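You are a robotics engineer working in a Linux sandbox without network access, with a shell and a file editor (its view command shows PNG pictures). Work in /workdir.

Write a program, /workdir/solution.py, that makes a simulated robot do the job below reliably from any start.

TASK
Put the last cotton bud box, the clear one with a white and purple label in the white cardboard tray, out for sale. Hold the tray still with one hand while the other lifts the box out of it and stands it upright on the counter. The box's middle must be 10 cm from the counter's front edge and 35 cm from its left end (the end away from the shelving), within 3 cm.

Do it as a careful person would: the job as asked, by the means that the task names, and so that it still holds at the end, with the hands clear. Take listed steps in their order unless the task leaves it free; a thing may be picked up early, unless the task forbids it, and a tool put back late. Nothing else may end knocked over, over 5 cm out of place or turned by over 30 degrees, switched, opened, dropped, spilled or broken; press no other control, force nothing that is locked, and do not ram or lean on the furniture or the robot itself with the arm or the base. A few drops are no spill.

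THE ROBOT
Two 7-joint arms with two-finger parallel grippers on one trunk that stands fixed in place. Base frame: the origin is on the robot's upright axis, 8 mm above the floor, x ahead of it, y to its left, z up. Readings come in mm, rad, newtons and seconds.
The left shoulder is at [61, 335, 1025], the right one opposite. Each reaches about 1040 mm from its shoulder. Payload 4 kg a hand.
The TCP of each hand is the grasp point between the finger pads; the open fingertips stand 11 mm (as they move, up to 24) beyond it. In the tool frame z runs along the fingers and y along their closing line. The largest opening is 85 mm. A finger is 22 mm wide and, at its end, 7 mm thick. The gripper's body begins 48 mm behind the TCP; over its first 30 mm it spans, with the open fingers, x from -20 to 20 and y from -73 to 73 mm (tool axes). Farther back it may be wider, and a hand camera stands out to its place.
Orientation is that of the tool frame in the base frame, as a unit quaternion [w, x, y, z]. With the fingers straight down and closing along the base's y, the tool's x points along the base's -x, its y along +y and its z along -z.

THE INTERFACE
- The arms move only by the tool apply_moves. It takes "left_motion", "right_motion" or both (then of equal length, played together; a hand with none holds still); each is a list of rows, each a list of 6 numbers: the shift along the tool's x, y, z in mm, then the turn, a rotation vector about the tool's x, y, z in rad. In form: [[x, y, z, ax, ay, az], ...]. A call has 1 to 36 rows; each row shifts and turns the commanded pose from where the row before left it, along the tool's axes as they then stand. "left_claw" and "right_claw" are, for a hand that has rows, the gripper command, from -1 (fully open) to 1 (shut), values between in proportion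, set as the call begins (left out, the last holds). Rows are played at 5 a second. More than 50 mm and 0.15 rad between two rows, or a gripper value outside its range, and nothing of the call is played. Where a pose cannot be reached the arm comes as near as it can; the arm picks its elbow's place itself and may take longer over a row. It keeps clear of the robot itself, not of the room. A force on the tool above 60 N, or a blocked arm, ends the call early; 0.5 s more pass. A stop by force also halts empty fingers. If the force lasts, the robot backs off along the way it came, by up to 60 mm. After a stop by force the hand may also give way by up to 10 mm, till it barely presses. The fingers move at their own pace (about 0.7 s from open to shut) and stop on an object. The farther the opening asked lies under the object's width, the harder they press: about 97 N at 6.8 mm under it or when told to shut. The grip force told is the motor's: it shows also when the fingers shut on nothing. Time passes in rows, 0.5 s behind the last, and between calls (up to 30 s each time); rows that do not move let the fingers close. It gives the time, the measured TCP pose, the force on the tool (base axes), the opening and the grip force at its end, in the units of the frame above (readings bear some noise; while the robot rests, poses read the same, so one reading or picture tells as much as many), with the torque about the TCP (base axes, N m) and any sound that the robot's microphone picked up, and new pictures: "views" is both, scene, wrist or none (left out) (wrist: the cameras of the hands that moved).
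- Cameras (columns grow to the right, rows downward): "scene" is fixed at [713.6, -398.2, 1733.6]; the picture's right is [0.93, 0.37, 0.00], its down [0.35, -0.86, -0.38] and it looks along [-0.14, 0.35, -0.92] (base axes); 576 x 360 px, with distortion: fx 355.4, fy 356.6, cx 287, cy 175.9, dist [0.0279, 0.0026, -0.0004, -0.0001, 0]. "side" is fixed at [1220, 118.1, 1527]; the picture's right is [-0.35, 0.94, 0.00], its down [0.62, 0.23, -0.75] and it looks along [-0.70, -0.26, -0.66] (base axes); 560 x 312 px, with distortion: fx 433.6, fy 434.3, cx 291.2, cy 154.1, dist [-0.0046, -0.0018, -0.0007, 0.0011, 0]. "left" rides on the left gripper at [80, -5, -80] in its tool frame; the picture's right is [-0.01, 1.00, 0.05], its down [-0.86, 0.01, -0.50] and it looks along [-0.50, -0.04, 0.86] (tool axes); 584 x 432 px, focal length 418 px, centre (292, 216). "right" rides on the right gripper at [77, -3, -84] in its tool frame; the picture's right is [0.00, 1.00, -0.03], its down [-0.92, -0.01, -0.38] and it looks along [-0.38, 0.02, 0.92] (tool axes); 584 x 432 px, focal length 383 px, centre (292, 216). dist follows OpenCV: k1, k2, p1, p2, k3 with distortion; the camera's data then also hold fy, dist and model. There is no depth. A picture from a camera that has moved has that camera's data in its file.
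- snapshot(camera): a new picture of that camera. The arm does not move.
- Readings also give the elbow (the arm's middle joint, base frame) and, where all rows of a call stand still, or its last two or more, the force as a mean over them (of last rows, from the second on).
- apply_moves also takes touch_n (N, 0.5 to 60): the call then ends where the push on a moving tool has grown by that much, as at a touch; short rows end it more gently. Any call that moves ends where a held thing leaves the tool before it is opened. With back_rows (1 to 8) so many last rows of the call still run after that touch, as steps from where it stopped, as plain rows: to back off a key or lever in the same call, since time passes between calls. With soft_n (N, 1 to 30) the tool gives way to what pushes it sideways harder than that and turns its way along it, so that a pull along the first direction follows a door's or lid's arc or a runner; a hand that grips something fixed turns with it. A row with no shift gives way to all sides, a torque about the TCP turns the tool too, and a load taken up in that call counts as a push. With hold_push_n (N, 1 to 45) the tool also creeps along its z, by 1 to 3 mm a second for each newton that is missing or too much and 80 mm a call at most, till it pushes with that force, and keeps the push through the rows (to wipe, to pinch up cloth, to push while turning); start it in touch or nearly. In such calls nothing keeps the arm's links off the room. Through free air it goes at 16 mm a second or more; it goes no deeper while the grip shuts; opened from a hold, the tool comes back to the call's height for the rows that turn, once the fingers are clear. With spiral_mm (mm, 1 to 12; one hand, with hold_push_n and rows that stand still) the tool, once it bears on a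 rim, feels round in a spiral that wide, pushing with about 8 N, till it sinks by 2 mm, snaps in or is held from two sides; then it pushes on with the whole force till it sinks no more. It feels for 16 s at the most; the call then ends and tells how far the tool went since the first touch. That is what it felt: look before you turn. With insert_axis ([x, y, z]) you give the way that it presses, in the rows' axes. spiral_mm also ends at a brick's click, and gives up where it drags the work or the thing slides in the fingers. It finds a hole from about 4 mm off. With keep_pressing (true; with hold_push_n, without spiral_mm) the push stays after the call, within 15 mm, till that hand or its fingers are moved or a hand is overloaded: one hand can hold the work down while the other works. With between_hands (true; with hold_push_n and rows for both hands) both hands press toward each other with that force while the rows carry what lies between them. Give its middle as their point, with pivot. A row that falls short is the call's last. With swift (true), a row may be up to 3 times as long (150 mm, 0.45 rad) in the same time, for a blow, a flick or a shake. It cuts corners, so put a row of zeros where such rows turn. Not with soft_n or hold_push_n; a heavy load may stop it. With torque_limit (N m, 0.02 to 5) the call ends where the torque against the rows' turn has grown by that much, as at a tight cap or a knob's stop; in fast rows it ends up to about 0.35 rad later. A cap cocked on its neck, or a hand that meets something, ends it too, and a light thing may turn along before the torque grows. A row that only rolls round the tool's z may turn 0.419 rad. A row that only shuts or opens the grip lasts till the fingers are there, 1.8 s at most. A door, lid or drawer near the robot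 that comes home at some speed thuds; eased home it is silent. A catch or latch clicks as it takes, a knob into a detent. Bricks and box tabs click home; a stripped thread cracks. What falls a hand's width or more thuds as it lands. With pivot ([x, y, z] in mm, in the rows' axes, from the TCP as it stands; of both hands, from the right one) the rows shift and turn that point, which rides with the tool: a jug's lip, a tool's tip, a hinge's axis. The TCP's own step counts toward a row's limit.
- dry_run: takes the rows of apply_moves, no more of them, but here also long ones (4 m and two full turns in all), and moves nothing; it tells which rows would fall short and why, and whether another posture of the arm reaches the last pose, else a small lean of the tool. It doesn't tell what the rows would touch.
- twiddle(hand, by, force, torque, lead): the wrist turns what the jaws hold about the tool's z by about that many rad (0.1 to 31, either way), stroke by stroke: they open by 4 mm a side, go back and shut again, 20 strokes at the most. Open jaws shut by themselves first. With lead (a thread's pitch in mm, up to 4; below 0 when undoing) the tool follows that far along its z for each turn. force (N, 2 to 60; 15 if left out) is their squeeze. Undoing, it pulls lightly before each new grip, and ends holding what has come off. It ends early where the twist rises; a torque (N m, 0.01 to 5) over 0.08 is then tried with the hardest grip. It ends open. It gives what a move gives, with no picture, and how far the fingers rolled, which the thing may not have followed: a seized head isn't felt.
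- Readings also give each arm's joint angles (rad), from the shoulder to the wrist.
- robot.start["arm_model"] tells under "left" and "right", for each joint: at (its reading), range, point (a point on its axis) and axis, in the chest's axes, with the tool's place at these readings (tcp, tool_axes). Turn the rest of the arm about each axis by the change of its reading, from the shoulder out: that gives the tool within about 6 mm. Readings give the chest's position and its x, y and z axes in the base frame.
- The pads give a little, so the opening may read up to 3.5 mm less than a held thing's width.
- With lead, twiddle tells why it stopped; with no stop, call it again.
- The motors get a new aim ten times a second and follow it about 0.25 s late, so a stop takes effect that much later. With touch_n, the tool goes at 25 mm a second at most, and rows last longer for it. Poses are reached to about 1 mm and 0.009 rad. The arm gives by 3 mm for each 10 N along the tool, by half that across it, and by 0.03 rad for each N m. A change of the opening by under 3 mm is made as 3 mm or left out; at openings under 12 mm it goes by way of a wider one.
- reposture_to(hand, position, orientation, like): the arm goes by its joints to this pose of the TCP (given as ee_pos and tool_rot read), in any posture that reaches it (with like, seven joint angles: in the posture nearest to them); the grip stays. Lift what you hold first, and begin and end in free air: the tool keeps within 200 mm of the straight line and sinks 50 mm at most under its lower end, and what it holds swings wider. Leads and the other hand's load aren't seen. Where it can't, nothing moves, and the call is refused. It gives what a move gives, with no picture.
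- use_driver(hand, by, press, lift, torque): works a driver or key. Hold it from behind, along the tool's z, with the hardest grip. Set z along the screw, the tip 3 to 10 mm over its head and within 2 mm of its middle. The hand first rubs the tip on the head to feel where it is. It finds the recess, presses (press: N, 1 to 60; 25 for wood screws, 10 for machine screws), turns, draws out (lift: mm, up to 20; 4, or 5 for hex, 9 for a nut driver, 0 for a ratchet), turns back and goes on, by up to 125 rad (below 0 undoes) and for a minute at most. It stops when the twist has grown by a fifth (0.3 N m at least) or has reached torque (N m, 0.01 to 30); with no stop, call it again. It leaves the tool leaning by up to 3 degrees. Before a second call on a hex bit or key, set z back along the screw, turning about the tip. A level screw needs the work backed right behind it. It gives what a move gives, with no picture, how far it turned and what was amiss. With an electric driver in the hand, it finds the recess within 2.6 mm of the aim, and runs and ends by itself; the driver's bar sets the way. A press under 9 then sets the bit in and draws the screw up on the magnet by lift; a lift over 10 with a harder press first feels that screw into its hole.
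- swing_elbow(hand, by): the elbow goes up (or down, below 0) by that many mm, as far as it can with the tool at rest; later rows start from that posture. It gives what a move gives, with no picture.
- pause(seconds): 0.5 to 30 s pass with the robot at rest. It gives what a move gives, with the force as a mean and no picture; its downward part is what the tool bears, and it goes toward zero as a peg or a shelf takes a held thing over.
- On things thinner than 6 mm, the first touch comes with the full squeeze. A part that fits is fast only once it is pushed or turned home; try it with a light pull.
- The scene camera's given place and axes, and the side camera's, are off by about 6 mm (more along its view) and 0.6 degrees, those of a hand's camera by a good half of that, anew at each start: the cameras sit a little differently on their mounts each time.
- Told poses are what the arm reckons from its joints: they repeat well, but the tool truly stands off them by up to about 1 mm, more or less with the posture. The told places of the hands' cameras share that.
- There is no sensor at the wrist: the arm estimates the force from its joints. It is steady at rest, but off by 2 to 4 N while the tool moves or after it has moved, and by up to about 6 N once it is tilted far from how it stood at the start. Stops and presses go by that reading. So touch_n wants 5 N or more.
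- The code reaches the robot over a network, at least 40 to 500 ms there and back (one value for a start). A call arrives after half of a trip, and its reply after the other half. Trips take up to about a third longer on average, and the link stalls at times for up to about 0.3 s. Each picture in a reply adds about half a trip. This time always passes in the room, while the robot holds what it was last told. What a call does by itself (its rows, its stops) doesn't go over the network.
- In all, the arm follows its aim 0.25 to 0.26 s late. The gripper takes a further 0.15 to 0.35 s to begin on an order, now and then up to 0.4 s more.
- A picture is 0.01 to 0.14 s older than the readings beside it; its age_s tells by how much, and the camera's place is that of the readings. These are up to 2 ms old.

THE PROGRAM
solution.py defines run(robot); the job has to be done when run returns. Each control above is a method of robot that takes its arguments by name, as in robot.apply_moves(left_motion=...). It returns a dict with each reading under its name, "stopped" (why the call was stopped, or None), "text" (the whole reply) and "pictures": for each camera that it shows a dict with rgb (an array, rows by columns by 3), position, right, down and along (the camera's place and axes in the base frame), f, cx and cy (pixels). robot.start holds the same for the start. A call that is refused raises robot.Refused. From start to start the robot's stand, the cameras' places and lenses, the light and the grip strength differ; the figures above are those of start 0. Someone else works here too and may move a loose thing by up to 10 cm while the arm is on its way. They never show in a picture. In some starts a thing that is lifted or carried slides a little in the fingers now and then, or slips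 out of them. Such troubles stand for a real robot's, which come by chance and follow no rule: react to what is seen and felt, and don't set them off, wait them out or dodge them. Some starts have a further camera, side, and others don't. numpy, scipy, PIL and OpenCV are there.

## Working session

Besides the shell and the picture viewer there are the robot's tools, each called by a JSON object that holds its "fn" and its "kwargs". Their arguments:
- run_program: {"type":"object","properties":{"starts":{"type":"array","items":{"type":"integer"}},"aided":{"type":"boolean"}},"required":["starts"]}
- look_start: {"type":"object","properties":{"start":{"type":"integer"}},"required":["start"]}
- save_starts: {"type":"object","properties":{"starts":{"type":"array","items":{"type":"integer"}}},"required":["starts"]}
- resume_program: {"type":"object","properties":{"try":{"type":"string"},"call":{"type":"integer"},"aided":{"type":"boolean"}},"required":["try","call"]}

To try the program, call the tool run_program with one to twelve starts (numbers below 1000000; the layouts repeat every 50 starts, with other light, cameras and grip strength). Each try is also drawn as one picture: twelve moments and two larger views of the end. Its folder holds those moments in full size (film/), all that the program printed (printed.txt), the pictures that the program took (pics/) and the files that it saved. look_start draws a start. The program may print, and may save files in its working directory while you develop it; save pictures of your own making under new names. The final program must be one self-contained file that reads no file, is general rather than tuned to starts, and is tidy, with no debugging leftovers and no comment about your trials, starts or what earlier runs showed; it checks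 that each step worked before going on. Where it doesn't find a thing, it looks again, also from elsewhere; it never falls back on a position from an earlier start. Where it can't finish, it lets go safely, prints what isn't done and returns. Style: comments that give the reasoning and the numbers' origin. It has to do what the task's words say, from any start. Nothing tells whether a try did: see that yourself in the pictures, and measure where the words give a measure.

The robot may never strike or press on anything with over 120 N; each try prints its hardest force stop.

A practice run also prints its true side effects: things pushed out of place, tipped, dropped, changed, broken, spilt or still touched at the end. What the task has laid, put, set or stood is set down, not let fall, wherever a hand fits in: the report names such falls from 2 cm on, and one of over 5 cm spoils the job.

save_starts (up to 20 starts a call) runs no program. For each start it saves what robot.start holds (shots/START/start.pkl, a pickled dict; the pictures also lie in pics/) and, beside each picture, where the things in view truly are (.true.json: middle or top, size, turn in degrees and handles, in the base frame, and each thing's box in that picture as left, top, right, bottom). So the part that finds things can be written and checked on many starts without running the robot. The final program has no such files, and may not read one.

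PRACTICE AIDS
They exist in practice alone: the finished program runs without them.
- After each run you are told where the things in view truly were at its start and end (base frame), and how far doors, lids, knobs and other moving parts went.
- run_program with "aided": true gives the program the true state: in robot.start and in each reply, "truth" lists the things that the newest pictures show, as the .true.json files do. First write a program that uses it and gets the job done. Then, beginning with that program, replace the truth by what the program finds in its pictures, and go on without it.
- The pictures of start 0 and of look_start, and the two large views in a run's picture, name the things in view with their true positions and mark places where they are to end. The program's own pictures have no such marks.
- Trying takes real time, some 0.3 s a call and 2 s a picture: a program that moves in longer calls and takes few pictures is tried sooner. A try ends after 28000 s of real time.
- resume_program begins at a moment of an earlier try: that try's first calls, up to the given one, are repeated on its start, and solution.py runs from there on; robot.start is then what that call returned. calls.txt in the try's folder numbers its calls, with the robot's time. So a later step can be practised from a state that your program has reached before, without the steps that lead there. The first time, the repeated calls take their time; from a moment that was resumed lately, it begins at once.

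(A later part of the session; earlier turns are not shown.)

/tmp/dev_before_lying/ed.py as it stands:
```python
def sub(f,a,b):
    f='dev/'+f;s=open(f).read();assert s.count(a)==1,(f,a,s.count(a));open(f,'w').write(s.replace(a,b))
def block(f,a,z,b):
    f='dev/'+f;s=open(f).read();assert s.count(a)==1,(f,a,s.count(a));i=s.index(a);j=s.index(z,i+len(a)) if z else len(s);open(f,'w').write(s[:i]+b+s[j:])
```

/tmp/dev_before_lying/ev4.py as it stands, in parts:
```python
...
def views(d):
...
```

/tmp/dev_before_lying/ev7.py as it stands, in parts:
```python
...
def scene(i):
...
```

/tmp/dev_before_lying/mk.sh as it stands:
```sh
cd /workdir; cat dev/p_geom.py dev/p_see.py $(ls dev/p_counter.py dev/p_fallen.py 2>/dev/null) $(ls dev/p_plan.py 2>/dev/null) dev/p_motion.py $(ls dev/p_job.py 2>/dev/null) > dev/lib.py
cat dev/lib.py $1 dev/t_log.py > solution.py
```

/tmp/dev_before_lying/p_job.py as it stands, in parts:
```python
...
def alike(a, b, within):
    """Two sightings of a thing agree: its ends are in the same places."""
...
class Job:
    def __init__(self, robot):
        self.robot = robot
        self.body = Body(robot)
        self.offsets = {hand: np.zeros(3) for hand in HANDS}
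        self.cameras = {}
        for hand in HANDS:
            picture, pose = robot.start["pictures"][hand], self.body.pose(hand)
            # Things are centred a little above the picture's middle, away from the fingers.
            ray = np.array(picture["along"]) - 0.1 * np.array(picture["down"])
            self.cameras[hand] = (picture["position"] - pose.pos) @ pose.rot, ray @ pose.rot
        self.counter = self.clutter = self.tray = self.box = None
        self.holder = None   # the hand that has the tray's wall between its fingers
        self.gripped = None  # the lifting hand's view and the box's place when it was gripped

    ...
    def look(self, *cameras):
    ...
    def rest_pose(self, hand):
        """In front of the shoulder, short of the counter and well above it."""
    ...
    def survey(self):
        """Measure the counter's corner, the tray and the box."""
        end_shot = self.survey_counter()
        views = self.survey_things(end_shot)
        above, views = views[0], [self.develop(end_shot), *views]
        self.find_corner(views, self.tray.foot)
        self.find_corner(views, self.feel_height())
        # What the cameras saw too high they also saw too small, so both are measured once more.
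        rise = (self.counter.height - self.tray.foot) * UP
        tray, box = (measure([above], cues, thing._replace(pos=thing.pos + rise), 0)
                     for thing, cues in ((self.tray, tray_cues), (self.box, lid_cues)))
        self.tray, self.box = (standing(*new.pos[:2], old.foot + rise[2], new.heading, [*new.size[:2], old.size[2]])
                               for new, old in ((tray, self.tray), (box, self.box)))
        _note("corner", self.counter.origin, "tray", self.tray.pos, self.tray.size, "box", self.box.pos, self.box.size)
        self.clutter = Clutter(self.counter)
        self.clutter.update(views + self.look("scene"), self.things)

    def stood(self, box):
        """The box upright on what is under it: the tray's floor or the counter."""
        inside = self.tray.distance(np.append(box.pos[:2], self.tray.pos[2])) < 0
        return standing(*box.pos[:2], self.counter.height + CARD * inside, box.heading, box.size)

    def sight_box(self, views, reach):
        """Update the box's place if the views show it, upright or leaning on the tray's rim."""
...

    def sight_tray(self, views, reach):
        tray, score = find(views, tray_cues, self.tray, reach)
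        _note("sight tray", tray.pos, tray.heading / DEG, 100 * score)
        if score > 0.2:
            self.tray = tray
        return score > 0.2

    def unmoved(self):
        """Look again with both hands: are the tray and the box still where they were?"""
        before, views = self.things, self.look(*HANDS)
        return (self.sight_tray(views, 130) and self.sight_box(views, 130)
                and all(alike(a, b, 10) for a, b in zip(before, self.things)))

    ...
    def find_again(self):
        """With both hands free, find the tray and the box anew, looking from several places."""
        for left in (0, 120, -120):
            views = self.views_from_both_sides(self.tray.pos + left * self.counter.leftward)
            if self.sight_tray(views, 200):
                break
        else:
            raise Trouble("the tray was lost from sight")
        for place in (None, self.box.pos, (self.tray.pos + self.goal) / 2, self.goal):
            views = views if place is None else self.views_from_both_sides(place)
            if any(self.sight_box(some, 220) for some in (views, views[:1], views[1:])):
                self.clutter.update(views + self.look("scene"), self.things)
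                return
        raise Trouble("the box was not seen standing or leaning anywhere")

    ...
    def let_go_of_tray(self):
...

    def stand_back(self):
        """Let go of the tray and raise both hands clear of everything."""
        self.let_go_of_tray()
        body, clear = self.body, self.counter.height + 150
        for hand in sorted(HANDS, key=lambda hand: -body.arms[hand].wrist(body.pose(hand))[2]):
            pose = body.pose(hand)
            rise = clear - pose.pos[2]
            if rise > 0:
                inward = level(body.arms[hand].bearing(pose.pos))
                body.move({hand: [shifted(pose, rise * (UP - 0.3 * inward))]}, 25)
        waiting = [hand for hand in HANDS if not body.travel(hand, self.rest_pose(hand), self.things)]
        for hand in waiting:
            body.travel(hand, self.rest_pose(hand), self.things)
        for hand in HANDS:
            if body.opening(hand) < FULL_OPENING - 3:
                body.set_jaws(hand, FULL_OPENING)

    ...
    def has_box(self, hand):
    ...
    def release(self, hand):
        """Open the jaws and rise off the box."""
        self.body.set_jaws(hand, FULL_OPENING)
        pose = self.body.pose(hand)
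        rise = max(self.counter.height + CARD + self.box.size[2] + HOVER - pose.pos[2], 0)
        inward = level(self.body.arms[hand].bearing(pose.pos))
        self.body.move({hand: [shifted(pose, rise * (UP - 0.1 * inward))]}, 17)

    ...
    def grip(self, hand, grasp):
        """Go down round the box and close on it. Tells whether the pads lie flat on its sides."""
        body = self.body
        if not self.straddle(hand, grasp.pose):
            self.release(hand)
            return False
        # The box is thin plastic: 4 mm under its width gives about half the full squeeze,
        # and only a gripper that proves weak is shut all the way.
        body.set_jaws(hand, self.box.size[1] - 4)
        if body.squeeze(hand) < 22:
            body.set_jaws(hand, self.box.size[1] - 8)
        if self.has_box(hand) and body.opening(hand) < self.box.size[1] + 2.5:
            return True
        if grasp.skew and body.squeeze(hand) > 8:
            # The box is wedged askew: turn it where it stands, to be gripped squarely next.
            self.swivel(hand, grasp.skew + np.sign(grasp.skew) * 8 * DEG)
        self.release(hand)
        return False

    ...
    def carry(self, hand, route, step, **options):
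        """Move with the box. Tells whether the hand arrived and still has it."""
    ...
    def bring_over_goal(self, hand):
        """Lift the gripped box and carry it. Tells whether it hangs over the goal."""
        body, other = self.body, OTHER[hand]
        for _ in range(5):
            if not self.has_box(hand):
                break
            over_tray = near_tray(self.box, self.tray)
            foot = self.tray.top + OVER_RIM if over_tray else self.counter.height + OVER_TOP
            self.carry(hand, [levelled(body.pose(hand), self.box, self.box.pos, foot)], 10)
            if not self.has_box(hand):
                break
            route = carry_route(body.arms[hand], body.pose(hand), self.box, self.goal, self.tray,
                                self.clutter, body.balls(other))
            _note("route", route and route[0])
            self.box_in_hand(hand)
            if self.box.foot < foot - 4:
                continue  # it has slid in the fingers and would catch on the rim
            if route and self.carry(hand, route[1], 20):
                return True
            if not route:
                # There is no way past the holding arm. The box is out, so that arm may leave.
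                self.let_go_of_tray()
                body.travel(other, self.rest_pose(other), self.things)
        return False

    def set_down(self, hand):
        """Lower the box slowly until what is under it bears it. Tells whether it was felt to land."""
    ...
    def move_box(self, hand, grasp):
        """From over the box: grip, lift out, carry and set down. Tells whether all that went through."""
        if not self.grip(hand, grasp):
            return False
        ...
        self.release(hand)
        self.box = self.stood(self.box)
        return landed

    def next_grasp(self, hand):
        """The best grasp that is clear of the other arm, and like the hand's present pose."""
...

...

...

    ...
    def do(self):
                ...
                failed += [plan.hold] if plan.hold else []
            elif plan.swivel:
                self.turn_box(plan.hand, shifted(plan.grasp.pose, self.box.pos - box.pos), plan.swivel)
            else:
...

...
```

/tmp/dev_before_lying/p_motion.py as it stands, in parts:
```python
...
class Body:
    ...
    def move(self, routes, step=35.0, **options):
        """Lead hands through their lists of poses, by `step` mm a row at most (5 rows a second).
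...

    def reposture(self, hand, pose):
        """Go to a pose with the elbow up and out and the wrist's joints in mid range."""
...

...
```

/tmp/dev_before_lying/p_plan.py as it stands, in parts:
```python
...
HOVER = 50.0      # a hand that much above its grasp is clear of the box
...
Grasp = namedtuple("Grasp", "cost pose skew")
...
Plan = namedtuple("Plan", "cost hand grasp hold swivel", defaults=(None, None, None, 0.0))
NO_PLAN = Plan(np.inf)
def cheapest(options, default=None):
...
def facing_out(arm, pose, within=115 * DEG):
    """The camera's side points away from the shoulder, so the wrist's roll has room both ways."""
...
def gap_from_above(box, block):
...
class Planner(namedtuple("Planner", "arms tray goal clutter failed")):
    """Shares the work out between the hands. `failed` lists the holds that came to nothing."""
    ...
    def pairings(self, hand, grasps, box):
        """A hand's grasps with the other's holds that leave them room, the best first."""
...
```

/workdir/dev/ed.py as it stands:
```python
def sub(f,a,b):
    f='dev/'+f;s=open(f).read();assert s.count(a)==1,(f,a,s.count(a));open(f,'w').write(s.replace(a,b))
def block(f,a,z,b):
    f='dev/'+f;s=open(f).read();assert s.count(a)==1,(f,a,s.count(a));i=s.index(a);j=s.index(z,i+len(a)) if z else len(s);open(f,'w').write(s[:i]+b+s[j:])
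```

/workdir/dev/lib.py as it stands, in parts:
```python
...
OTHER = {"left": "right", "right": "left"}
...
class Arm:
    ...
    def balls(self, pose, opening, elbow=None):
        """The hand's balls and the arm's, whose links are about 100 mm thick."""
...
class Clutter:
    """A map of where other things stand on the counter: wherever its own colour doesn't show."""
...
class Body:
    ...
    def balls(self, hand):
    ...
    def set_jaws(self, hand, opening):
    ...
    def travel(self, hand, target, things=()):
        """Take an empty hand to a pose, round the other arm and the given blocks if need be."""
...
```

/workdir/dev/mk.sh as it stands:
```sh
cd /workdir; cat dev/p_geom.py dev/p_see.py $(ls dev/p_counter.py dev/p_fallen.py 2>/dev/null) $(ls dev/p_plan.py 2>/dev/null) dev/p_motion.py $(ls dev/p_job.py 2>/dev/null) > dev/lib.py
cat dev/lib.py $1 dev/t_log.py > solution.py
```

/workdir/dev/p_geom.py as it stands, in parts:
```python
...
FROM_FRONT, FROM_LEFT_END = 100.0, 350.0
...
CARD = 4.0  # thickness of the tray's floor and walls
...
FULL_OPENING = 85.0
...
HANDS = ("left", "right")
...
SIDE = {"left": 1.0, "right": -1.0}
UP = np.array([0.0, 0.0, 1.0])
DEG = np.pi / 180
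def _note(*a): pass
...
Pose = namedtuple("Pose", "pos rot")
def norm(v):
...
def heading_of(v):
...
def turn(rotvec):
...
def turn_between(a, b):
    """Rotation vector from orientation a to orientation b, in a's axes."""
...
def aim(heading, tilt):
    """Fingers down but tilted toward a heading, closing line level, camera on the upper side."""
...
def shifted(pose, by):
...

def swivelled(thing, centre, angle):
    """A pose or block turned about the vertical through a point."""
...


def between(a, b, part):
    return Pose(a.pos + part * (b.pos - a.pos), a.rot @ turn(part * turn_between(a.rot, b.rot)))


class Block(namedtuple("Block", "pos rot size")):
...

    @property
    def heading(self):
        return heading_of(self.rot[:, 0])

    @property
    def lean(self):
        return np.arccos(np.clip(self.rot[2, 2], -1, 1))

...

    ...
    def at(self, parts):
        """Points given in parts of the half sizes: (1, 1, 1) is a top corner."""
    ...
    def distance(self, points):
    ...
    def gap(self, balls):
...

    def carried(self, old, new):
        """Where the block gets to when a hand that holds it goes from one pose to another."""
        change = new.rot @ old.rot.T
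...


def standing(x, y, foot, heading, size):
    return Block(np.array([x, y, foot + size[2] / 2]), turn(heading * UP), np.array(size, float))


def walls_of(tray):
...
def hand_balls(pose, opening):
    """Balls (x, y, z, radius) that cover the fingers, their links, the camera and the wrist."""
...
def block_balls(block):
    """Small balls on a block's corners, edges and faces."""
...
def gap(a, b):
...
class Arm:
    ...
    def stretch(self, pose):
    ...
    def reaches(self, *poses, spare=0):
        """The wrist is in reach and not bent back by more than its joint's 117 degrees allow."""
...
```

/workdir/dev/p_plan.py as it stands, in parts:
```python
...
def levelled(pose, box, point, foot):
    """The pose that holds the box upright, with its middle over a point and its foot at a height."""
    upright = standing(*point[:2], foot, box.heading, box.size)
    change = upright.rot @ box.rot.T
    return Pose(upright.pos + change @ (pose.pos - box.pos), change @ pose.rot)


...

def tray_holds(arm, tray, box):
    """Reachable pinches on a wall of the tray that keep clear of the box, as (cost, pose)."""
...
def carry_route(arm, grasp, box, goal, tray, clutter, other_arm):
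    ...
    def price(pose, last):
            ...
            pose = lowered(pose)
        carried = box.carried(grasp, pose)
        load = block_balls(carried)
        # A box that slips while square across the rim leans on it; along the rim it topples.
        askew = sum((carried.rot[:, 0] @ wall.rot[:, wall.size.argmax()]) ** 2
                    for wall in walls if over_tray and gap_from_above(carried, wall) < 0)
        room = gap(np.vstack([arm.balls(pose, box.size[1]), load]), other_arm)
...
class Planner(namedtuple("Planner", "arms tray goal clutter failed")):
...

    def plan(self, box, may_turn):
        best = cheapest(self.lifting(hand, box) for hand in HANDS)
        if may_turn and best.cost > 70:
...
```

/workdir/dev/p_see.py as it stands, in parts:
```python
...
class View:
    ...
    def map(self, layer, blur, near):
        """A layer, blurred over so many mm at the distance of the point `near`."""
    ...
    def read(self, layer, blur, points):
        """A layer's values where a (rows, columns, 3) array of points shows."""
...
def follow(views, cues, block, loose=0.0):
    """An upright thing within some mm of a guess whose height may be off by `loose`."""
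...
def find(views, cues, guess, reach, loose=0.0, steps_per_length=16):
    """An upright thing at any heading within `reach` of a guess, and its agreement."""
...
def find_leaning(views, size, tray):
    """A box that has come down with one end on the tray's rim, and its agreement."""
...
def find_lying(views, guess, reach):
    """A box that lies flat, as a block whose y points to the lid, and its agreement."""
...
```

```bash
cd /workdir && python - <<'E'
import sys;sys.path.insert(0,'dev')
from ed import *
sub('p_geom.py','''def swivelled(''','''def rolled(pose, angle=np.pi):
    return Pose(pose.pos, pose.rot @ turn(angle * UP))


def swivelled(''')
sub('p_geom.py','''def between(a''','''def carried(thing, old, new):
    """Where a pose or block gets to when what it is fixed to goes from one place to another."""
    change = new.rot @ old.rot.T
    return thing._replace(pos=new.pos + change @ (thing.pos - old.pos), rot=change @ thing.rot)


def between(a''')
block('p_geom.py','''
    def carried(self''','''

def standing''','')
sub('p_geom.py','''    @property
    def top(self):''','''    @property
    def flat(self):
        return self.size[2] < self.size[1]

    @property
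    def top(self):''')
import re
for f in ('p_see.py','p_plan.py','p_job.py'):
    s=open('dev/'+f).read()
    s=s.replace('carried = box.carried','held = box.carried').replace('block_balls(carried)','block_balls(held)').replace('(carried.rot[','(held.rot[').replace('gap_from_above(carried, ','gap_from_above(held, ')
    s=re.sub(r'([\w.]+)\.carried\(',r'carried(\1, ',s);open('dev/'+f,'w').write(s)
sub('p_plan.py','''    upright = standing(*point[:2], foot, box.heading, box.size)
    change = upright.rot @ box.rot.T
    return Pose(upright.pos + change @ (pose.pos - box.pos), change @ pose.rot)
''','''    return carried(pose, box, standing(*point[:2], foot, box.heading, box.size))
''')
sub('p_plan.py','''def tray_holds(''','''def edge_grasp(box, way, tilt):
    """Across a block at the upper edge of one end, with the fingers slanting toward its middle."""
    end = way * box.rot[:, 0]
    # 15 mm in from both faces keeps the edge 21 mm behind the TCP, short of the links.
    return Pose(box.at((way, 0, 1)) - 15 * (end + UP), aim(heading_of(-end), tilt))


def flat_grasps(arm, box, tray):
    """Reachable grasps from lid to bottom on a box that lies flat, with room for the fingers."""
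    grasps = []
    for way, tilt in product((-1, 1), (25, 35, 45, 54, 62)):
        pose = edge_grasp(box, way, tilt * DEG)
        room = min(wall.gap(hand_balls(pose, FULL_OPENING)) for wall in walls_of(tray))
        # The balls stand 4 mm proud of the fingertips.
        if room > -4 and facing_out(arm, pose) and arm.reaches(pose, shifted(pose, 90 * UP)):
            grasps.append(Grasp(0.5 * abs(tilt - 45) + 3 * max(0, 8 - room), pose, 0.0))
    return grasps


def end_stand(arm, grasp, box, tray, clutter):
    """A clear place to stand a flat box on its end, as a block whose x points to the lid; or None.

    The same hand has to reach it there twice, from two sides a quarter turn apart."""
    counter, stands = clutter.counter, []
    for depth, left, heading in product((100, 75), range(-150, -900, -50), range(0, 360, 15)):
        stand = standing(*counter.at(depth, left), heading * DEG, box.size[[1, 2, 0]])
        poses = [upended(grasp, box, stand), rolled(edge_grasp(stand, 1, 45 * DEG))]
        room = min(tray.distance(stand.at(-0.7 * UP)), *clutter.distance(stand.pos[None]))
        if room > 85 and all(facing_out(arm, rolled(pose), 80 * DEG)
                             and arm.reaches(pose, shifted(pose, HOVER * UP)) for pose in poses):
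            # Easiest for the arm is the middle of its range, about 600 mm.
            stands.append((sum((arm.stretch(pose) - 600) ** 2 for pose in poses) / 100
                           + abs(left + FROM_LEFT_END) + 100 - depth, stand))
    return cheapest(stands, (0, None))[1]


def upended(grasp, box, stand):
    """The hand's pose when the flat box has got to its stand, with the gripped end up."""
    end = np.sign((grasp.pos - box.pos) @ box.rot[:, 0]) * UP
    lid = stand.rot[:, 0]
    return carried(grasp, box, Pose(stand.pos, np.column_stack([end, lid, np.cross(end, lid)])))


def tray_holds(''')
sub('p_plan.py','''    def plan(self, box, may_turn):
''','''    def raising(self, hand, box):
        """The best plan by which this hand picks up a box that lies flat."""
        grasps = [grasp for grasp in flat_grasps(self.arms[hand], box, self.tray)
                  if end_stand(self.arms[hand], grasp.pose, box, self.tray, self.clutter)]
        if gap_from_above(box, self.tray) < -20:
            return cheapest([NO_PLAN, *self.pairings(hand, grasps, box)])
        return cheapest([NO_PLAN, *(Plan(grasp.cost, hand, grasp) for grasp in grasps)])

    def plan(self, box, may_turn):
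        if box.flat:
            return cheapest(self.raising(hand, box) for hand in HANDS)
''')
sub('p_motion.py','''    def reposture(self''','''    def half_roll(self, hand):
        """Poses that roll the hand half a turn about its fingers, the way its last joint has room."""
        way = -SIDE[hand] * np.copysign(1, self.now[hand + "_joint angles"][6])
        return [rolled(self.pose(hand), way * part * np.pi / 3) for part in (1, 2, 3)]

    def reposture(self''')

# job
sub('p_job.py','''        self.counter = self.clutter = self.tray = self.box = None
''','''        self.counter = self.clutter = self.tray = self.box = self.box_size = None
''')
sub('p_job.py','''        self.clutter = Clutter(self.counter)
''','''        self.box_size = self.box.size
        self.clutter = Clutter(self.counter)
''')
block('p_job.py','    def stood(self','    def sight_tray(self','''    def resting(self, box, flat=False):
        """The box, upright or flat, on what is under it: the tray's floor or the counter."""
        inside = self.tray.distance(np.append(box.pos[:2], self.tray.pos[2])) < 0
        size = self.box_size[[0, 2, 1]] if flat else self.box_size
        return standing(*box.pos[:2], self.counter.height + CARD * inside, box.heading, size)

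    def sight_lid(self, views, reach):
        """Update the box's place if the views show it upright or leaning on the tray's rim."""
        box, _ = find(views, lid_cues, self.resting(self.box), reach)
        box, score = follow(views, lid_cues, self.resting(box), 1.5)
        if self.gripped:
            leaning, its_score = find_leaning(views, box.size, self.tray)
            # The rim's height and the box's length allow no lean under 17 degrees.
            if leaning.lean > 17 * DEG and its_score > score + 0.04:
                box, score = leaning, its_score
        _note("sight box", box.pos, box.heading / DEG, box.lean / DEG, len(views), 100 * score)
        # A single view has to be surer when it shows the box where it was not expected.
        found = score > (0.3 if len(views) > 1 or alike(box, self.box, 8) else 0.38)
        if found:
            self.box = box
        return found

    def sight_label(self, views, reach):
        """Update the box's place if the views show it lying flat."""
        box, score = find_lying(views, self.resting(self.box, flat=True), reach)
        _note("sight flat", box.pos, box.heading / DEG, len(views), 100 * score)
        found = score > (0.31 if len(views) > 1 else 0.41)
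        if found:
            self.box = box
        return found

''')
s=open('dev/p_job.py').read().replace('self.sight_box(','self.sight_lid(');open('dev/p_job.py','w').write(s)
sub('p_job.py','''        return (self.sight_tray(views, 130) and self.sight_lid(views, 130)
                and all(''','''        sight_box = self.sight_label if self.box.flat else self.sight_lid
        return (self.sight_tray(views, 130) and sight_box(views, 130)
                and all(''')
sub('p_job.py','''            if any(self.sight_lid(some, 220) for some in (views, views[:1], views[1:])):
''','''            if any(self.sight_lid(some, 220) or self.sight_label(some, 130)
                   for some in (views, views[:1], views[1:])):
''')
sub('p_job.py','"the box was not seen standing or leaning anywhere"','"the box was lost from sight"')
sub('p_job.py','''        self.body.move({hand: [shifted(pose, rise * (UP - 0.1 * inward))]}, 17)''','''        self.body.move({hand: [shifted(pose, rise / 2 * UP), shifted(pose, rise * (UP - 0.1 * inward))]}, 17)''')
sub('p_job.py','self.box = self.stood(self.box)','self.box = self.resting(self.box)')
sub('p_job.py','''    def next_grasp(self''','''    def tumble(self, hand, grasp, end, resting):
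        """Grip the box, and half a roll of the wrist later set it down, as `resting`, at `end`.

        With the fingers slanting at 45 degrees, that roll swaps what is level and what is upright."""
        if not self.grip(hand, Grasp(0, grasp, 0.0)):
            return False
        self.gripped = *self.look(hand), self.box
        # No corner swings farther below the TCP than the box is long.
        height = self.counter.height + self.box_size[0] + 10
        over = rolled(Pose(np.append(end.pos[:2], height), end.rot))
        going = self.carry(hand, [shifted(grasp, (height - grasp.pos[2]) * UP)], 10)
        if self.holder:
            self.free_holder()
        going = (going and self.carry(hand, [over], 20) and self.carry(hand, self.body.half_roll(hand), 20)
                 and self.carry(hand, [shifted(end, 20 * UP)], 10))
        landed = self.has_box(hand) and self.set_down(hand)
        if going:
            self.box = standing(*self.box.pos[:2], self.counter.height, resting.heading, resting.size)
        self.release(hand)
        return going and landed

    def raise_box(self, hand):
        """Set a flat box upright. Its length is beyond the jaws, so it goes by way of its end."""
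        body, arm = self.body, self.body.arms[hand]
        self.sight_label(self.look(hand), 15)
        grasps = [grasp for grasp in flat_grasps(arm, self.box, self.tray)
                  if norm(turn_between(grasp.pose.rot, body.pose(hand).rot)) < 0.1]
        stand = grasps and end_stand(arm, grasps[0].pose, self.box, self.tray, self.clutter)
        if not (stand and self.tumble(hand, grasps[0].pose, upended(grasps[0].pose, self.box, stand), stand)):
            return
        grasp = edge_grasp(self.box, 1, 45 * DEG)
        # The camera passes under the hand in a roll; 90 mm up, it clears the box's end.
        body.move({hand: [shifted(body.pose(hand), 20 * UP)]})
        if (body.move({hand: body.half_roll(hand)}) and body.move({hand: [shifted(grasp, 75 * UP)]})
                and body.move({hand: body.half_roll(hand)})):
            end = shifted(grasp, (self.box_size[2] - self.box_size[0]) * UP)
            self.tumble(hand, rolled(grasp), end, self.resting(self.box))

    def next_grasp(self''')
sub('p_job.py','''            elif plan.swivel:
''','''            elif box.flat:
                self.raise_box(plan.hand)
            elif plan.swivel:
''')
E
sh dev/mk.sh; cat > dev/ev15.py <<'E'
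import sys;sys.path.insert(0,'dev')
from ev7 import *
def one(i):
    A,tray,box,goal,cl=scene(i);P=Planner(A,tray,goal,cl,[]);sz=box.size[[0,2,1]];o=''
    for off in (0,6,-6): 
        p=P.plan(standing(*(tray.pos+off*tray.rot[:,1])[:2],tray.foot+4,tray.heading,sz),False);o+=p.hand[0] if p.hand else '-'
    for f in (.55,.8,1):
        o+=' '
        for h in (90,60,120,10):
            for s in (1,-1):
                c=tray.pos+f*(goal-tray.pos);b=standing(*c[:2],tray.foot,h*DEG+(s<0)*np.pi,sz);b=b._replace(pos=b.pos+60*b.rot[:,1])
                if gap_from_above(b,tray)<0: o+='.';continue
                p=P.plan(b,False);o+=p.hand[0] if p.hand else '-'
    return f'{i} {o} {goal}'
if __name__=='__main__':
    with Pool(2) as P:
        for l in P.map(one,range(0,36,2),1): print(l)
E
time python dev/ev15.py
```

```text
0 r-r l-r.lll. l-rrllll l-lrllll [768. 109. 792.]
2 rrr l-r.lll. l-rrllll l-lrllll [729.  81. 819.]
4 l-- l-rr.ll. l-rrllll l-rrllll [762.  31. 783.]
6 --- l-r..ll. l-lrllll l-lrllll [764. 142. 790.]
8 rlr l-l.lll. l-llllll l-llllrl [703. 247. 802.]
10 l-l l-r..ll. l-lrllll l-lrllll [747. 176. 821.]
12 l-l l-l.lll. l-lrllll l-llllll [734. 210. 792.]
14 r-r l-r..ll. l-rrllll l-lrllll [738.  65. 797.]
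16 r-r l-r.lll. l-lrllll l-lrllll [770. 181. 804.]
18 l-l l-l..ll. l-llllll l-llllrl [697. 269. 805.]
20 rrr l-r..ll. l-lrllll l-lrllll [759. 119. 822.]
22 l-l l-l..ll. l-lrllll l-llllrl [701. 199. 797.]
24 r-r l-r..ll. l-lrllll l-lrllll [715. 146. 812.]
26 r-r l-r..ll. l-lrllll l-lrllll [752. 161. 777.]
28 r-r llr..ll. lllrllll lllrllll [694.  92. 785.]
30 l-l l-l..ll. l-llllll llllllrl [694. 245. 791.]
32 l-l l-l..ll. l-lrllll l-lrllll [709. 162. 777.]
34 lrl lll..ll. llllllrl llllllrl [688. 218. 785.]
real	2m20.144s
user	4m33.909s
sys	0m0.129s
```

```bash
cd /workdir && python - <<'E'
import sys;sys.path.insert(0,'dev')
from ed import *
sub('p_job.py','''    def stand_back(self''','''    def make_way_for(self, hand):
        """The other hand lets go of the tray and leaves."""
        self.let_go_of_tray()
        self.body.travel(OTHER[hand], self.rest_pose(OTHER[hand]), self.things)

    def stand_back(self''')
sub('p_job.py','''        if self.holder:
            self.free_holder()
''','''        if self.holder:
            self.make_way_for(hand)
''')
sub('p_job.py','''                self.let_go_of_tray()
                body.travel(other, self.rest_pose(other), self.things)
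''','''                self.make_way_for(hand)
''')
sub('p_job.py','body, other = self.body, OTHER[hand]','body = self.body')
sub('p_job.py','self.clutter, body.balls(other))','self.clutter, body.balls(OTHER[hand]))')
E
cat > dev/x_tip.py <<'E'


# dev only: lay the box down on purpose; (fraction of route, side)
_MODES = {(733,-71):(0.8,1),(739,-45):(0.8,-1),(738,-120):(0,1),(752,-197):(0.8,1),(720,-75):(0.8,1),(755,-36):(0,-1),(739,-126):(0.7,-1),(797,-91):(0.7,1)}
_carry = Job.carry
def _drop(self, hand, route, step, **o):
    key = min(_MODES, key=lambda k: norm(np.array(k) - self.tray.pos[:2])); f, side = _MODES[key]
    if len(route) < 4 or getattr(self, 'dropped', 0) or norm(np.array(key) - self.tray.pos[:2]) > 6: return _carry(self, hand, route, step, **o)
    self.dropped = 1
    if f: _carry(self, hand, route[:int(f * len(route))], step)
    d = side * self.box.rot[:, 1] * np.sign(self.box.rot[0, 1]); p = self.body.pose(hand); b = self.box
    t = b._replace(rot=turn(40 * DEG * np.cross(UP, d)) @ b.rot); t = t._replace(pos=t.pos + (self.counter.height + (3 if f else 7) - t.foot) * UP - (0 if f else 32) * d)
    q = carried(p, b, t)
    if not f: self.make_way_for(hand)
    _carry(self, hand, [shifted(q, 35 * UP), q], 10)
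    self.body.set_jaws(hand, 85); p = self.body.pose(hand)
    self.body.move({hand: [shifted(p, 45 * t.rot[:, 2]), shifted(route[0]._replace(pos=p.pos), 70 * UP)]}, 10)
    return False
Job.carry = _drop
E
sh dev/mk.sh dev/x_tip.py; python -c "import solution"
```

```text
(no output)
```

{"fn": "run_program", "kwargs": {"starts": [15,8,18,22], "aided": true}}

```text
start 15: the program ran to its end; ended at 182 s after 98 calls; force stops 0; side effects: none; picture: runs/014_start15/film.png
truly, at the start (base frame, mm): display tray middle [751.0, -150.0, 816.0], turned -24.0 degrees; cotton bud box middle [751.0, -150.0, 840.0], turned -114.0 degrees; stocking counter top [989.0, -208.0, 798.0], turned -94.0 degrees
truly, at the end (base frame, mm): display tray middle [816.0, -149.0, 816.0], turned -23.0 degrees; cotton bud box middle [748.0, 154.0, 836.0], turned -72.0 degrees; stocking counter top [989.0, -208.0, 798.0], turned -94.0 degrees; labeller hundreds dial middle [909.0, 99.0, 845.0], turned to 30.0 degrees (shut 0.0, open 270.0); labeller tens dial middle [938.0, 71.0, 845.0], turned to 60.0 degrees (shut 0.0, open 270.0); counter scale tare button middle [947.0, 203.0, 817.0], slid to -0.0 (shut 0.0, open 2.0); labeller units dial middle [966.0, 44.0, 845.0], turned to 0.0 degrees (shut 0.0, open 270.0); price labeller middle [987.0, 37.0, 818.0], turned -44.0 degrees; price label roll middle [1001.0, 91.0, 816.0], turned -44.0 degrees; face cream carton middle [959.0, 417.0, 853.0], turned -84.0 degrees; labeller trigger middle [998.0, -29.0, 818.0], turned to -0.0 degrees (shut 0.0, open 15.0); counter scale middle [1037.0, 256.0, 807.0], turned -94.0 degrees; labels drawer middle [820.0, -71.0, 656.0], slid to 0.0 (shut 0.0, open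 383.0)
truly, parts that move: counter scale tare button slides from 0 (shut) to 2 (open) mm: -0 at the start, -0 to -0 on the way, -0 at the end; labeller hundreds dial turns from 0 (shut) to 270 (open) degrees: 30 at the start, 30 to 30 on the way, 30 at the end; labeller tens dial turns from 0 (shut) to 270 (open) degrees: 60 at the start, 60 to 60 on the way, 60 at the end; labels drawer slides from 0 (shut) to 383 (open) mm: 0 at the start, 0 to 0 on the way, 0 at the end; labeller units dial turns from 0 (shut) to 270 (open) degrees: 0 at the start, 0 to 0 on the way, 0 at the end; labeller trigger turns from 0 (shut) to 15 (open) degrees: -0 at the start, -0 to -0 on the way, -0 at the end; testers drawer slides from 0 (shut) to 383 (open) mm: 0 at the start, 0 to 0 on the way, 0 at the end
The box stands 102 mm from the front edge and 351 mm from the left end.

start 8: the program ran to its end; ended at 298 s after 128 calls; force stops 0; side effects: none; picture: runs/014_start8/film.png
truly, at the start (base frame, mm): display tray middle [733.0, -71.0, 820.0], turned -7.0 degrees; cotton bud box middle [733.0, -71.0, 844.0], turned -97.0 degrees; stocking counter top [989.0, -79.0, 802.0], turned -87.0 degrees
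truly, at the end (base frame, mm): display tray middle [733.0, -72.0, 820.0], turned -6.0 degrees; cotton bud box middle [701.0, 246.0, 840.0], turned -59.0 degrees; stocking counter top [989.0, -79.0, 802.0], turned -87.0 degrees; labeller hundreds dial middle [893.0, 222.0, 849.0], turned to 30.0 degrees (shut 0.0, open 270.0); counter scale tare button middle [896.0, 327.0, 820.0], slid to -0.0 (shut 0.0, open 2.0); labeller tens dial middle [920.0, 193.0, 849.0], turned to 60.0 degrees (shut 0.0, open 270.0); labeller units dial middle [947.0, 164.0, 849.0], turned to 0.0 degrees (shut 0.0, open 270.0); price labeller middle [968.0, 156.0, 822.0], turned -47.0 degrees; price label roll middle [984.0, 209.0, 820.0], turned -47.0 degrees; face cream carton middle [880.0, 538.0, 857.0], turned -77.0 degrees; counter scale middle [977.0, 388.0, 811.0], turned -87.0 degrees; labeller trigger middle [975.0, 89.0, 822.0], turned to -0.0 degrees (shut 0.0, open 15.0); labels drawer middle [736.0, 31.0, 660.0], slid to 69.0 (shut 0.0, open 382.0)
truly, parts that move: labeller hundreds dial turns from 0 (shut) to 270 (open) degrees: 30 at the start, 30 to 30 on the way, 30 at the end; counter scale tare button slides from 0 (shut) to 2 (open) mm: -0 at the start, -0 to -0 on the way, -0 at the end; labeller tens dial turns from 0 (shut) to 270 (open) degrees: 60 at the start, 60 to 60 on the way, 60 at the end; labels drawer slides from 0 (shut) to 382 (open) mm: 69 at the start, 69 to 69 on the way, 69 at the end; labeller trigger turns from 0 (shut) to 15 (open) degrees: -0 at the start, -0 to -0 on the way, -0 at the end; labeller units dial turns from 0 (shut) to 270 (open) degrees: 0 at the start, 0 to 0 on the way, 0 at the end; counter cupboard door turns from 0 (shut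) to 115 (open) degrees: 20.1 at the start, 20.1 to 20.1 on the way, 20.1 at the end; testers drawer slides from 0 (shut) to 382 (open) mm: 46.8 at the start, 46.8 to 46.8 on the way, 46.8 at the end
The box stands 99 mm from the front edge and 350 mm from the left end.

start 18: the program ran to its end; ended at 484 s after 159 calls; force stops 0; side effects: shelf buds tipped; picture: runs/014_start18/film.png
truly, at the start (base frame, mm): display tray middle [739.0, -45.0, 822.0], turned 15.0 degrees; cotton bud box middle [739.0, -45.0, 847.0], turned -75.0 degrees; stocking counter top [994.0, -46.0, 805.0], turned -85.0 degrees
truly, at the end (base frame, mm): display tray middle [738.0, -45.0, 822.0], turned 15.0 degrees; cotton bud box middle [680.0, 184.0, 858.0], turned 91.0 degrees; stocking counter top [994.0, -46.0, 805.0], turned -85.0 degrees; counter scale tare button middle [876.0, 358.0, 824.0], slid to -0.0 (shut 0.0, open 2.0); face cream carton middle [857.0, 567.0, 860.0], turned -75.0 degrees
truly, parts that move: counter scale tare button slides from 0 (shut) to 2 (open) mm: -0 at the start, -0 to -0 on the way, -0 at the end; labeller hundreds dial turns from 0 (shut) to 270 (open) degrees: 30 at the start, 30 to 30 on the way, 30 at the end; labeller tens dial turns from 0 (shut) to 270 (open) degrees: 60 at the start, 60 to 60 on the way, 60 at the end; labeller trigger turns from 0 (shut) to 15 (open) degrees: -0 at the start, -0 to -0 on the way, -0 at the end; labels drawer slides from 0 (shut) to 381 (open) mm: 0 at the start, 0 to 0 on the way, 0 at the end; labeller units dial turns from 0 (shut) to 270 (open) degrees: 0 at the start, 0 to 0 on the way, 0 at the end; counter cupboard door turns from 0 (shut) to 115 (open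) degrees: 13.2 at the start, 13.2 to 13.2 on the way, 13.2 at the end; print button slides from 0 (shut) to 3 (open) mm: -0 at the start, -0 to -0 on the way, -0 at the end
Not done: the box does not stand in its place, because the box was lost from sight.

start 22: the program ran to its end; ended at 172 s after 88 calls; force stops 0; side effects: none; picture: runs/014_start22/film.png
truly, at the start (base frame, mm): display tray middle [738.0, -120.0, 814.0], turned 12.0 degrees; cotton bud box middle [738.0, -120.0, 839.0], turned -78.0 degrees; stocking counter top [989.0, -128.0, 797.0], turned -87.0 degrees
truly, at the end (base frame, mm): display tray middle [738.0, -120.0, 814.0], turned 12.0 degrees; cotton bud box middle [702.0, 196.0, 835.0], turned -113.0 degrees; stocking counter top [989.0, -128.0, 797.0], turned -87.0 degrees; counter scale tare button middle [902.0, 276.0, 815.0], slid to -0.0 (shut 0.0, open 2.0); labeller trigger middle [918.0, 52.0, 817.0], turned to -0.0 degrees (shut 0.0, open 15.0); labeller units dial middle [967.0, 115.0, 844.0], turned to 0.0 degrees (shut 0.0, open 270.0); labeller tens dial middle [977.0, 153.0, 844.0], turned to 60.0 degrees (shut 0.0, open 270.0); labeller hundreds dial middle [987.0, 192.0, 844.0], turned to 30.0 degrees (shut 0.0, open 270.0); face cream carton middle [883.0, 489.0, 852.0], turned -77.0 degrees; price labeller middle [971.0, 93.0, 817.0], turned -105.0 degrees; counter scale middle [980.0, 338.0, 805.0], turned -87.0 degrees; sponge middle [885.0, -477.0, 813.0]
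truly, parts that move: counter scale tare button slides from 0 (shut) to 2 (open) mm: -0 at the start, -0 to -0 on the way, -0 at the end; labeller trigger turns from 0 (shut) to 15 (open) degrees: -0 at the start, -0 to -0 on the way, -0 at the end; labels drawer slides from 0 (shut) to 383 (open) mm: 28.7 at the start, 28.7 to 28.7 on the way, 28.7 at the end; labeller units dial turns from 0 (shut) to 270 (open) degrees: 0 at the start, 0 to 0 on the way, 0 at the end; labeller tens dial turns from 0 (shut) to 270 (open) degrees: 60 at the start, 60 to 60 on the way, 60 at the end; labeller hundreds dial turns from 0 (shut) to 270 (open) degrees: 30 at the start, 30 to 30 on the way, 30 at the end; counter cupboard door turns from 0 (shut) to 115 (open) degrees: 0 at the start, 0 to 0 on the way, 0 at the end; print button slides from 0 (shut) to 3 (open) mm: -0 at the start, -0 to -0 on the way, -0 at the end
The box stands 99 mm from the front edge and 353 mm from the left end.
```

```bash
cd /workdir && cat > dev/lg.sh <<'E'
# lg.sh run from to
awk -v a="$2" -v b="$3" '/^[0-9]/{n=$1} n>=a&&n<=b' runs/$1/log.txt | sed 's/## tray ([^)]*) *//' | grep -v "snapshot camera=[a-z]* *$" | grep -v "> lying\|> sight tray" | sed 's/apply_moves //; s/t=None //; s/_motion//g; s/\.0\([],]\)/\1/g; s/position=.*like=[^|]*//; s/F\[[^]]*\] //; s/ t=[0-9.]*//; s/the force on the tool changed by as much as was asked[^#]*/TOUCH /; s/\([0-9][0-9]\)\.[0-9]*\([], ]\)/\1\2/g' | grep -v "snapshot camera=[a-z]* *$" | cut -c1-${4:-200}
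E
python dev/rep.py 014; grep -c "sight flat" runs/014*/log.txt; sh dev/lg.sh 014_start18 50 135 210
```

```text
014_start15 true 102,337(+11) tilt 0 | right 85.1 0.0 30.0 left 45.2 7.0 0.0 | routes 6.1 0.0 0.0 | grasps 3 slips 2 short 0 ref 0 | 102  351 
014_start18 true 74,422(+11) tilt 90 | left 37.6 0.0 0.0 left 0.0 0.0 0.0 left 0.0 0.0 0.0 right 0.0 0.0 0.0 | routes 19.5 | grasps 1 slips 2 short 0 ref 0 | Not done: the box does not stand in its place, because the box was lost from sight.
014_start22 true 98,342(+11) tilt 0 | left 16.7 0.0 0.0 right 304.9 0.0 0.0 | routes 2.9 4.0 None 0.5 | grasps 2 slips 0 short 2 ref 0 | 99  353 
014_start8 true 96,340(+11) tilt 0 | left 30.2 3.0 0.0 left 0.0 0.0 0.0 left 0.0 0.0 0.0 | routes 2.1 0.0 | grasps 2 slips 0 short 2 ref 0 | 99  350 
runs/014_start15/log.txt:0
runs/014_start18/log.txt:24
runs/014_start22/log.txt:0
runs/014_start8/log.txt:8
50 right=2 right_claw=-1.0 | r [539, -329, 1045] w84 g0.0
51 right=9 | r [665, -133, 971] w84 g0.1
52 left=9 | l [660, 68, 956] w85 g0.1
   > sight box [599  54 843] 89 0.0 2 16.0
   > sight flat [675  147  827] 12 2 9.2
   > sight box [703  37 845] 14 0.0 1 20.3
   > sight flat [643  63 829] 138 1 0.4
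   > sight box [675  93 861] 96 17 1 29.1
   > sight flat [674 147 827] 12 1 12.0
55 left=7 | l [616, 275, 976] w85 g0.0
56 right=7 | r [676, 86, 991] w84 g0.0
   > sight box [915 283 842] 96 0.0 2 22.6
   > sight flat [690 183 827 ] 100 2 31.7
   > plan left 0.0 0.0 0.0
60 right=13 | r [540, -330, 1046] w84 g0.0
61 left=7 | l [682, 222, 883] w85 g0.0
   > sight flat [688 181 823] 101 1 65.2
63 left=11 touch_n=8 | l [680, 220, 830] w85 g0.1
64 left=2 left_claw=-0.67 | l [680, 221, 832] w76 g18 ##  box ([688, 183, 826], -79, 90)
65 left=2 left_claw=-0.58 | l [680, 221, 832] w76 g31.6
67 left=9 | l [681, 219, 922] w65 g0.0 !! stopped in row 9 (left hand): the held thing left the tool; the commanded pose is now the measured one ##  box ([671, 212, 826], -82, 90)
68 left=2 left_claw=-1.0 | l [681, 219, 922] w85 g0.1
69 left=1 | l [681, 219, 922] w85 g0.0
70 left=2 | l [671, 220, 954] w85 g0.0
71 left=11 | l [540, 329, 1044] w85 g0.1
72 right=1 | r [539, -328, 1045] w84 g0.0
73 right=9 | r [664, -132, 971] w84 g0.0
74 left=9 | l [660, 70, 956] w85 g0.0
   > sight box [656 169 842] 97 0.0 2 20.5
   > sight flat [626 142 824] 92 2 18.1
   > sight box [702  39 847] 19 0.0 1 19.8
   > sight flat [593  45  827] 113 1 0.0
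   > sight box [656 170 841] 96 0.0 1 29.2
   > sight flat [625 145 826] 92 1 24.8
77 left=7 | l [583, 269, 1048] w85 g0.1
78 right=7 | r [641, 74, 1062] w84 g0.0
   > sight box [678 208 842] 99 0.0 2 21.3
   > sight flat [670 212  827] 97 2 36.0
   > plan left 0.0 0.0 0.0
82 right=12 | r [540, -330, 1043] w84 g0.2
83 left=7 | l [665, 250, 884] w85 g0.0
   > sight flat [670 209 823] 98 1 65.1
85 left=11 touch_n=8 | l [664, 248, 830] w85 g0.1
86 left=2 left_claw=-0.67 | l [663, 248, 830] w76 g18 ##  box ([669, 211, 826], -81, 90)
87 left=2 left_claw=-0.58 | l [664, 247, 830] w76 g31 ##  box ([670, 210, 826], -81, 90)
89 left=10 | l [663, 246, 922] w76 g31 ##  box ([669, 210, 918], -82, 90)
90 left=16 | l [688, 265, 923] w76 g30 ##  box ([720, 283, 915], 30, 90)
91 left=25 | l [688, 265, 923] w76 g31 ##  box ([695, 268, 886], 24, 90)
92 left=1 | l [688, 265, 916] w76 g30 ##  box ([695, 268, 879], 35, 90)
93 left=14 touch_n=6 | l [688, 265, 896] w76 g30 !! stopped in row 14 (left hand): TOUCH ##  box ([695, 268, 859], 30, 90)
94 left=2 left_claw=-1.0 | l [688, 265, 896] w84 g0.2 ##  box ([698, 270, 858], 30, 90)
95 left=5 | l [681, 265, 966] w84 g0.1
96 left=1 | l [681, 266, 987] w84 g0.1
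97 left=25 | l [681, 266, 986] w84 g0.1
98 left=13 | l [683, 288, 973] w84 g0.0
99 left=25 | l [683, 288, 973] w84 g0.0
100 left=16 touch_n=8 | l [684, 288, 898] w84 g0.0
101 left=2 left_claw=0.06 | l [684, 287, 898] w43 g17 ##  box ([695, 268, 859], 32, 90)
102 left=2 left_claw=0.15 | l [684, 287, 898] w43 g25 ##  box ([695, 268, 859], 31, 90)
104 left=3 | l [682, 288, 921] w43 g25 ##  box ([694, 268, 882], 33, 90)
105 left=1 | l [683, 288, 924] w43 g24 ##  box ([695, 268, 884], 35, 90)
106 left=25 | l [683, 288, 923] w34 g0.1 !! stopped in row 19 (left hand): the held thing left the tool; the commanded pose is now the measured one ##  box ([674, 156, 831], -6, 83)
107 left=2 left_claw=-1.0 | l [683, 288, 923] w85 g0.1 ##  box ([676, 156, 826], -5, 90)
108 left=3 | l [678, 289, 966] w85 g0.0
109 left=6 | l [540, 330, 1045] w85 g0.1
110 right=1 | r [540, -330, 1045] w84 g0.0
111 right=9 | r [661, -132, 971] w84 g0.0
112 left=9 | l [657, 67, 955] w85 g0.1
   > sight box [615  59 839] 68 0.0 2 16.9
   > sight flat [676 157 825] 174 2 41.9
   > plan right 0.0 0.0 0.0
116 left=9 | l [538, 331, 1045] w85 g0.0
117 right=9 | r [639, 160, 881] w84 g0.0
   > sight flat [677 153 822] 175 1 54.4
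119 right=11 touch_n=8 | r [637, 157, 828] w84 g0.1
120 right=2 right_claw=-0.67 | r [638, 156, 828] w76 g18 ##  box ([676, 154, 826], -5, 90)
121 right=2 right_claw=-0.58 | r [637, 157, 828] w76 g31.4
123 right=10 | r [638, 157, 922] w76 g31 ##  box ([675, 154, 894], -5, 90)
124 right=13 | r [680, 159, 923] w76 g30 ##  box ([680, 196, 895], 90, 90)
125 right=25 | r [679, 159, 923] w76 g31 ##  box ([680, 189, 883], -76, 90)
126 right=1 | r [678, 160, 917] w76 g30 ##  box ([679, 190, 876], -101, 90)
127 right=14 touch_n=6 | r [679, 159, 899] w76 g31 !! stopped in row 14 (right hand): TOUCH ##  box ([679, 190, 858], -90, 90)
128 right=2 right_claw=-1.0 | r [679, 159, 899] w85 g0.1 ##  box ([679, 189, 858], 90, 90)
129 right=5 | r [674, 155, 967] w85 g0.0
130 right=1 | r [673, 156, 987] w85 g0.0
131 right=25 | r [672, 156, 985] w85 g0.1
132 right=13 | r [658, 165, 973] w85 g0.0
133 right=25 | r [657, 165, 973] w85 g0.1
134 right=16 touch_n=8 | r [657, 167, 899] w85 g0.6
135 right=2 right_claw=0.06 | r [657, 168, 901] w49 g30 ##  box ([680, 174, 861], 90, 90)
```

```bash
cd /workdir && grep -n "tray (\[81" runs/014_start15/log.txt | head -2 | cut -c1-200; sh dev/lg.sh 014_start15 58 88 170 | grep -v claw; echo; sh dev/lg.sh 014_start8 55 80 260 | grep -v claw; echo; sh dev/lg.sh 014_start22 36 46 230
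```

```text
132:92 t=170.7 apply_moves left_motion=1 | l [736.9, 159.1, 947.8] F[1.4, -0.4, -0.3] w85.1 g0.1 ## tray ([816.0, -149.0, 816.0], -23.0, 0)
58 left=5 | l [753, -153, 922] w43 g25 ##  box ([754, -150, 885], -84, 0)
   > route 6.1
   > in hand [ 754  -152  882] 0.2 95.03471
60 left=17 | l [747, 107, 897] w40 g0.1 !! stopped in row 15 (left hand): the held thing left the tool; the commanded pose is now the measured one ##  box ([745, 62, 836]
62 left=2 | l [744, 108, 928] w85 g0.1
   > sight box [745  61 836] 106 0.0 1 58.1
64 left=2 | l [745, 61, 923] w85 g0.1
   > sight box [745  60 835 ] 106 0.0 1 54.2
   > grasp left 11 0.0 45.0
66 left=11 touch_n=8 | l [745, 60, 871] w85 g0.0
69 left=2 | l [744, 59, 887] w42 g32 ##  box ([745, 61, 852], -73, 0)
   > route 0.0
70 snapshot camera=left ##  box ([745, 62, 852], -73, 0)
   > in hand [745  60 850] 0.0 97.34195
71 left=5 | l [746, 155, 887] w42 g32 ##  box ([758, 120, 836], -73, 0)
   > in hand [750 144 836] 1.8 86.83461
73 left=2 | l [742, 169, 897] w40 g0.1 !! stopped in row 2 (left hand): the held thing left the tool; the commanded pose is now the measured one ##  box ([753, 129, 837],
75 left=2 | l [739, 170, 928] w84 g0.1
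   > sight box [754 128 836] 107 0.0 1 56.5
77 left=2 | l [754, 127, 923] w84 g0.1
   > sight box [754 128  835] 107 0.0 1 50.0
   > grasp left 11 0.0 45.0
79 left=11 touch_n=8 | l [755, 128, 871] w84 g0.1
82 left=2 | l [754, 128, 887] w43 g24 ##  box ([755, 129, 852], -72, 0)
   > route 0.0
   > in hand [754 128  851] 0.0 99.43819
84 left=2 | l [747, 156, 887] w42 g31 ##  box ([748, 154, 836], -72, 0)
   > in hand [747 152 835] 0.9 96.45823
86 left=4 touch_n=6 | l [747, 156, 887] w42 g31 !! stopped in row 4 (left hand): TOUCH 
88 left=3 | l [743, 158, 928] w85 g0.0

   > sight box [895 190 835] 132 0.0 2 17.5
   > sight flat [651 162 823] 83 2 47.4
   > plan left 0.0 0.0 0.0
58 right=12 | r [539, -328, 1041] w85 g0.0
59 left=9 | l [656, 200, 879] w85 g0.1
   > sight flat [651 160 820] 82 1 57.1
61 left=11 touch_n=8 | l [656, 199, 828] w85 g0.0
64 left=10 | l [655, 198, 919] w75 g23 ##  box ([651, 160, 915], -97, 90)
65 left=18 | l [695, 243, 919] w75 g23 ##  box ([729, 262, 914], 30, 90)
66 left=25 | l [695, 243, 919] w75 g23 ##  box ([700, 245, 881], 156, 90)
67 left=1 | l [694, 243, 913] w75 g22 ##  box ([699, 246, 876], 69, 90)
68 left=14 touch_n=6 | l [693, 243, 894] w75 g22 !! stopped in row 14 (left hand): TOUCH ##  box ([698, 246, 856], 30, 90)
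70 left=5 | l [687, 243, 963] w85 g0.1
71 left=1 | l [687, 243, 983] w85 g0.1
72 left=25 | l [687, 244, 983] w85 g0.0
73 left=13 | l [689, 267, 969] w85 g0.1
74 left=25 | l [689, 267, 969] w85 g0.1
75 left=15 touch_n=8 | l [689, 267, 894] w85 g0.0
78 snapshot camera=left ##  box ([701, 247, 856], -151, 90)
79 left=3 | l [689, 267, 919] w42 g44 ##  box ([701, 246, 880], -157, 90)
80 left=1 | l [689, 267, 920] w42 g44 ##  box ([701, 247, 881], -155, 90)

36 right=2 right_claw=0.34 | r [689, -190, 836] w28 g0.0 ##  box ([739, -121, 884], -78, 2)
37 right=9 | r [708, -278, 866] w28 g0.0 ##  box ([739, -121, 885], -78, 2)
38 right=14 | r [539, -329, 1036] w28 g0.1 ##  box ([738, -121, 884], -78, 2)
39 left=14 | l [735, -122, 919] w42 g27 !! left hand out of reach, approached as far as the arm can: row 4 (row 4: joint 4 at its end (1 is at the shoulder); short by 1.0 mm and 0.07 rad) ##  box ([727, -123, 882], -78, 11)
40 left=2 left_claw=-1.0 | l [735, -122, 919] w85 g0.0 ##  box ([715, -135, 839], -93, 0)
41 left=10 | l [736, -122, 922] w85 g0.1 !! left hand out of reach, approached as far as the arm can: row 1 (row 1: joint 4 at its end (1 is at the shoulder); short by 7.0 mm and 0.0 rad)
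42 left=2 left_claw=-1.0 | l [736, -122, 922] w85 g0.0
43 left=1 | l [735, -121, 928] w85 g0.0
   > sight box [ 715 -133  839 ] 87 0.0 1 42.8
45 left=1 | l [731, -118, 946] w85 g0.0
46 left=15 | l [539, 330, 1036] w85 g0.1
```

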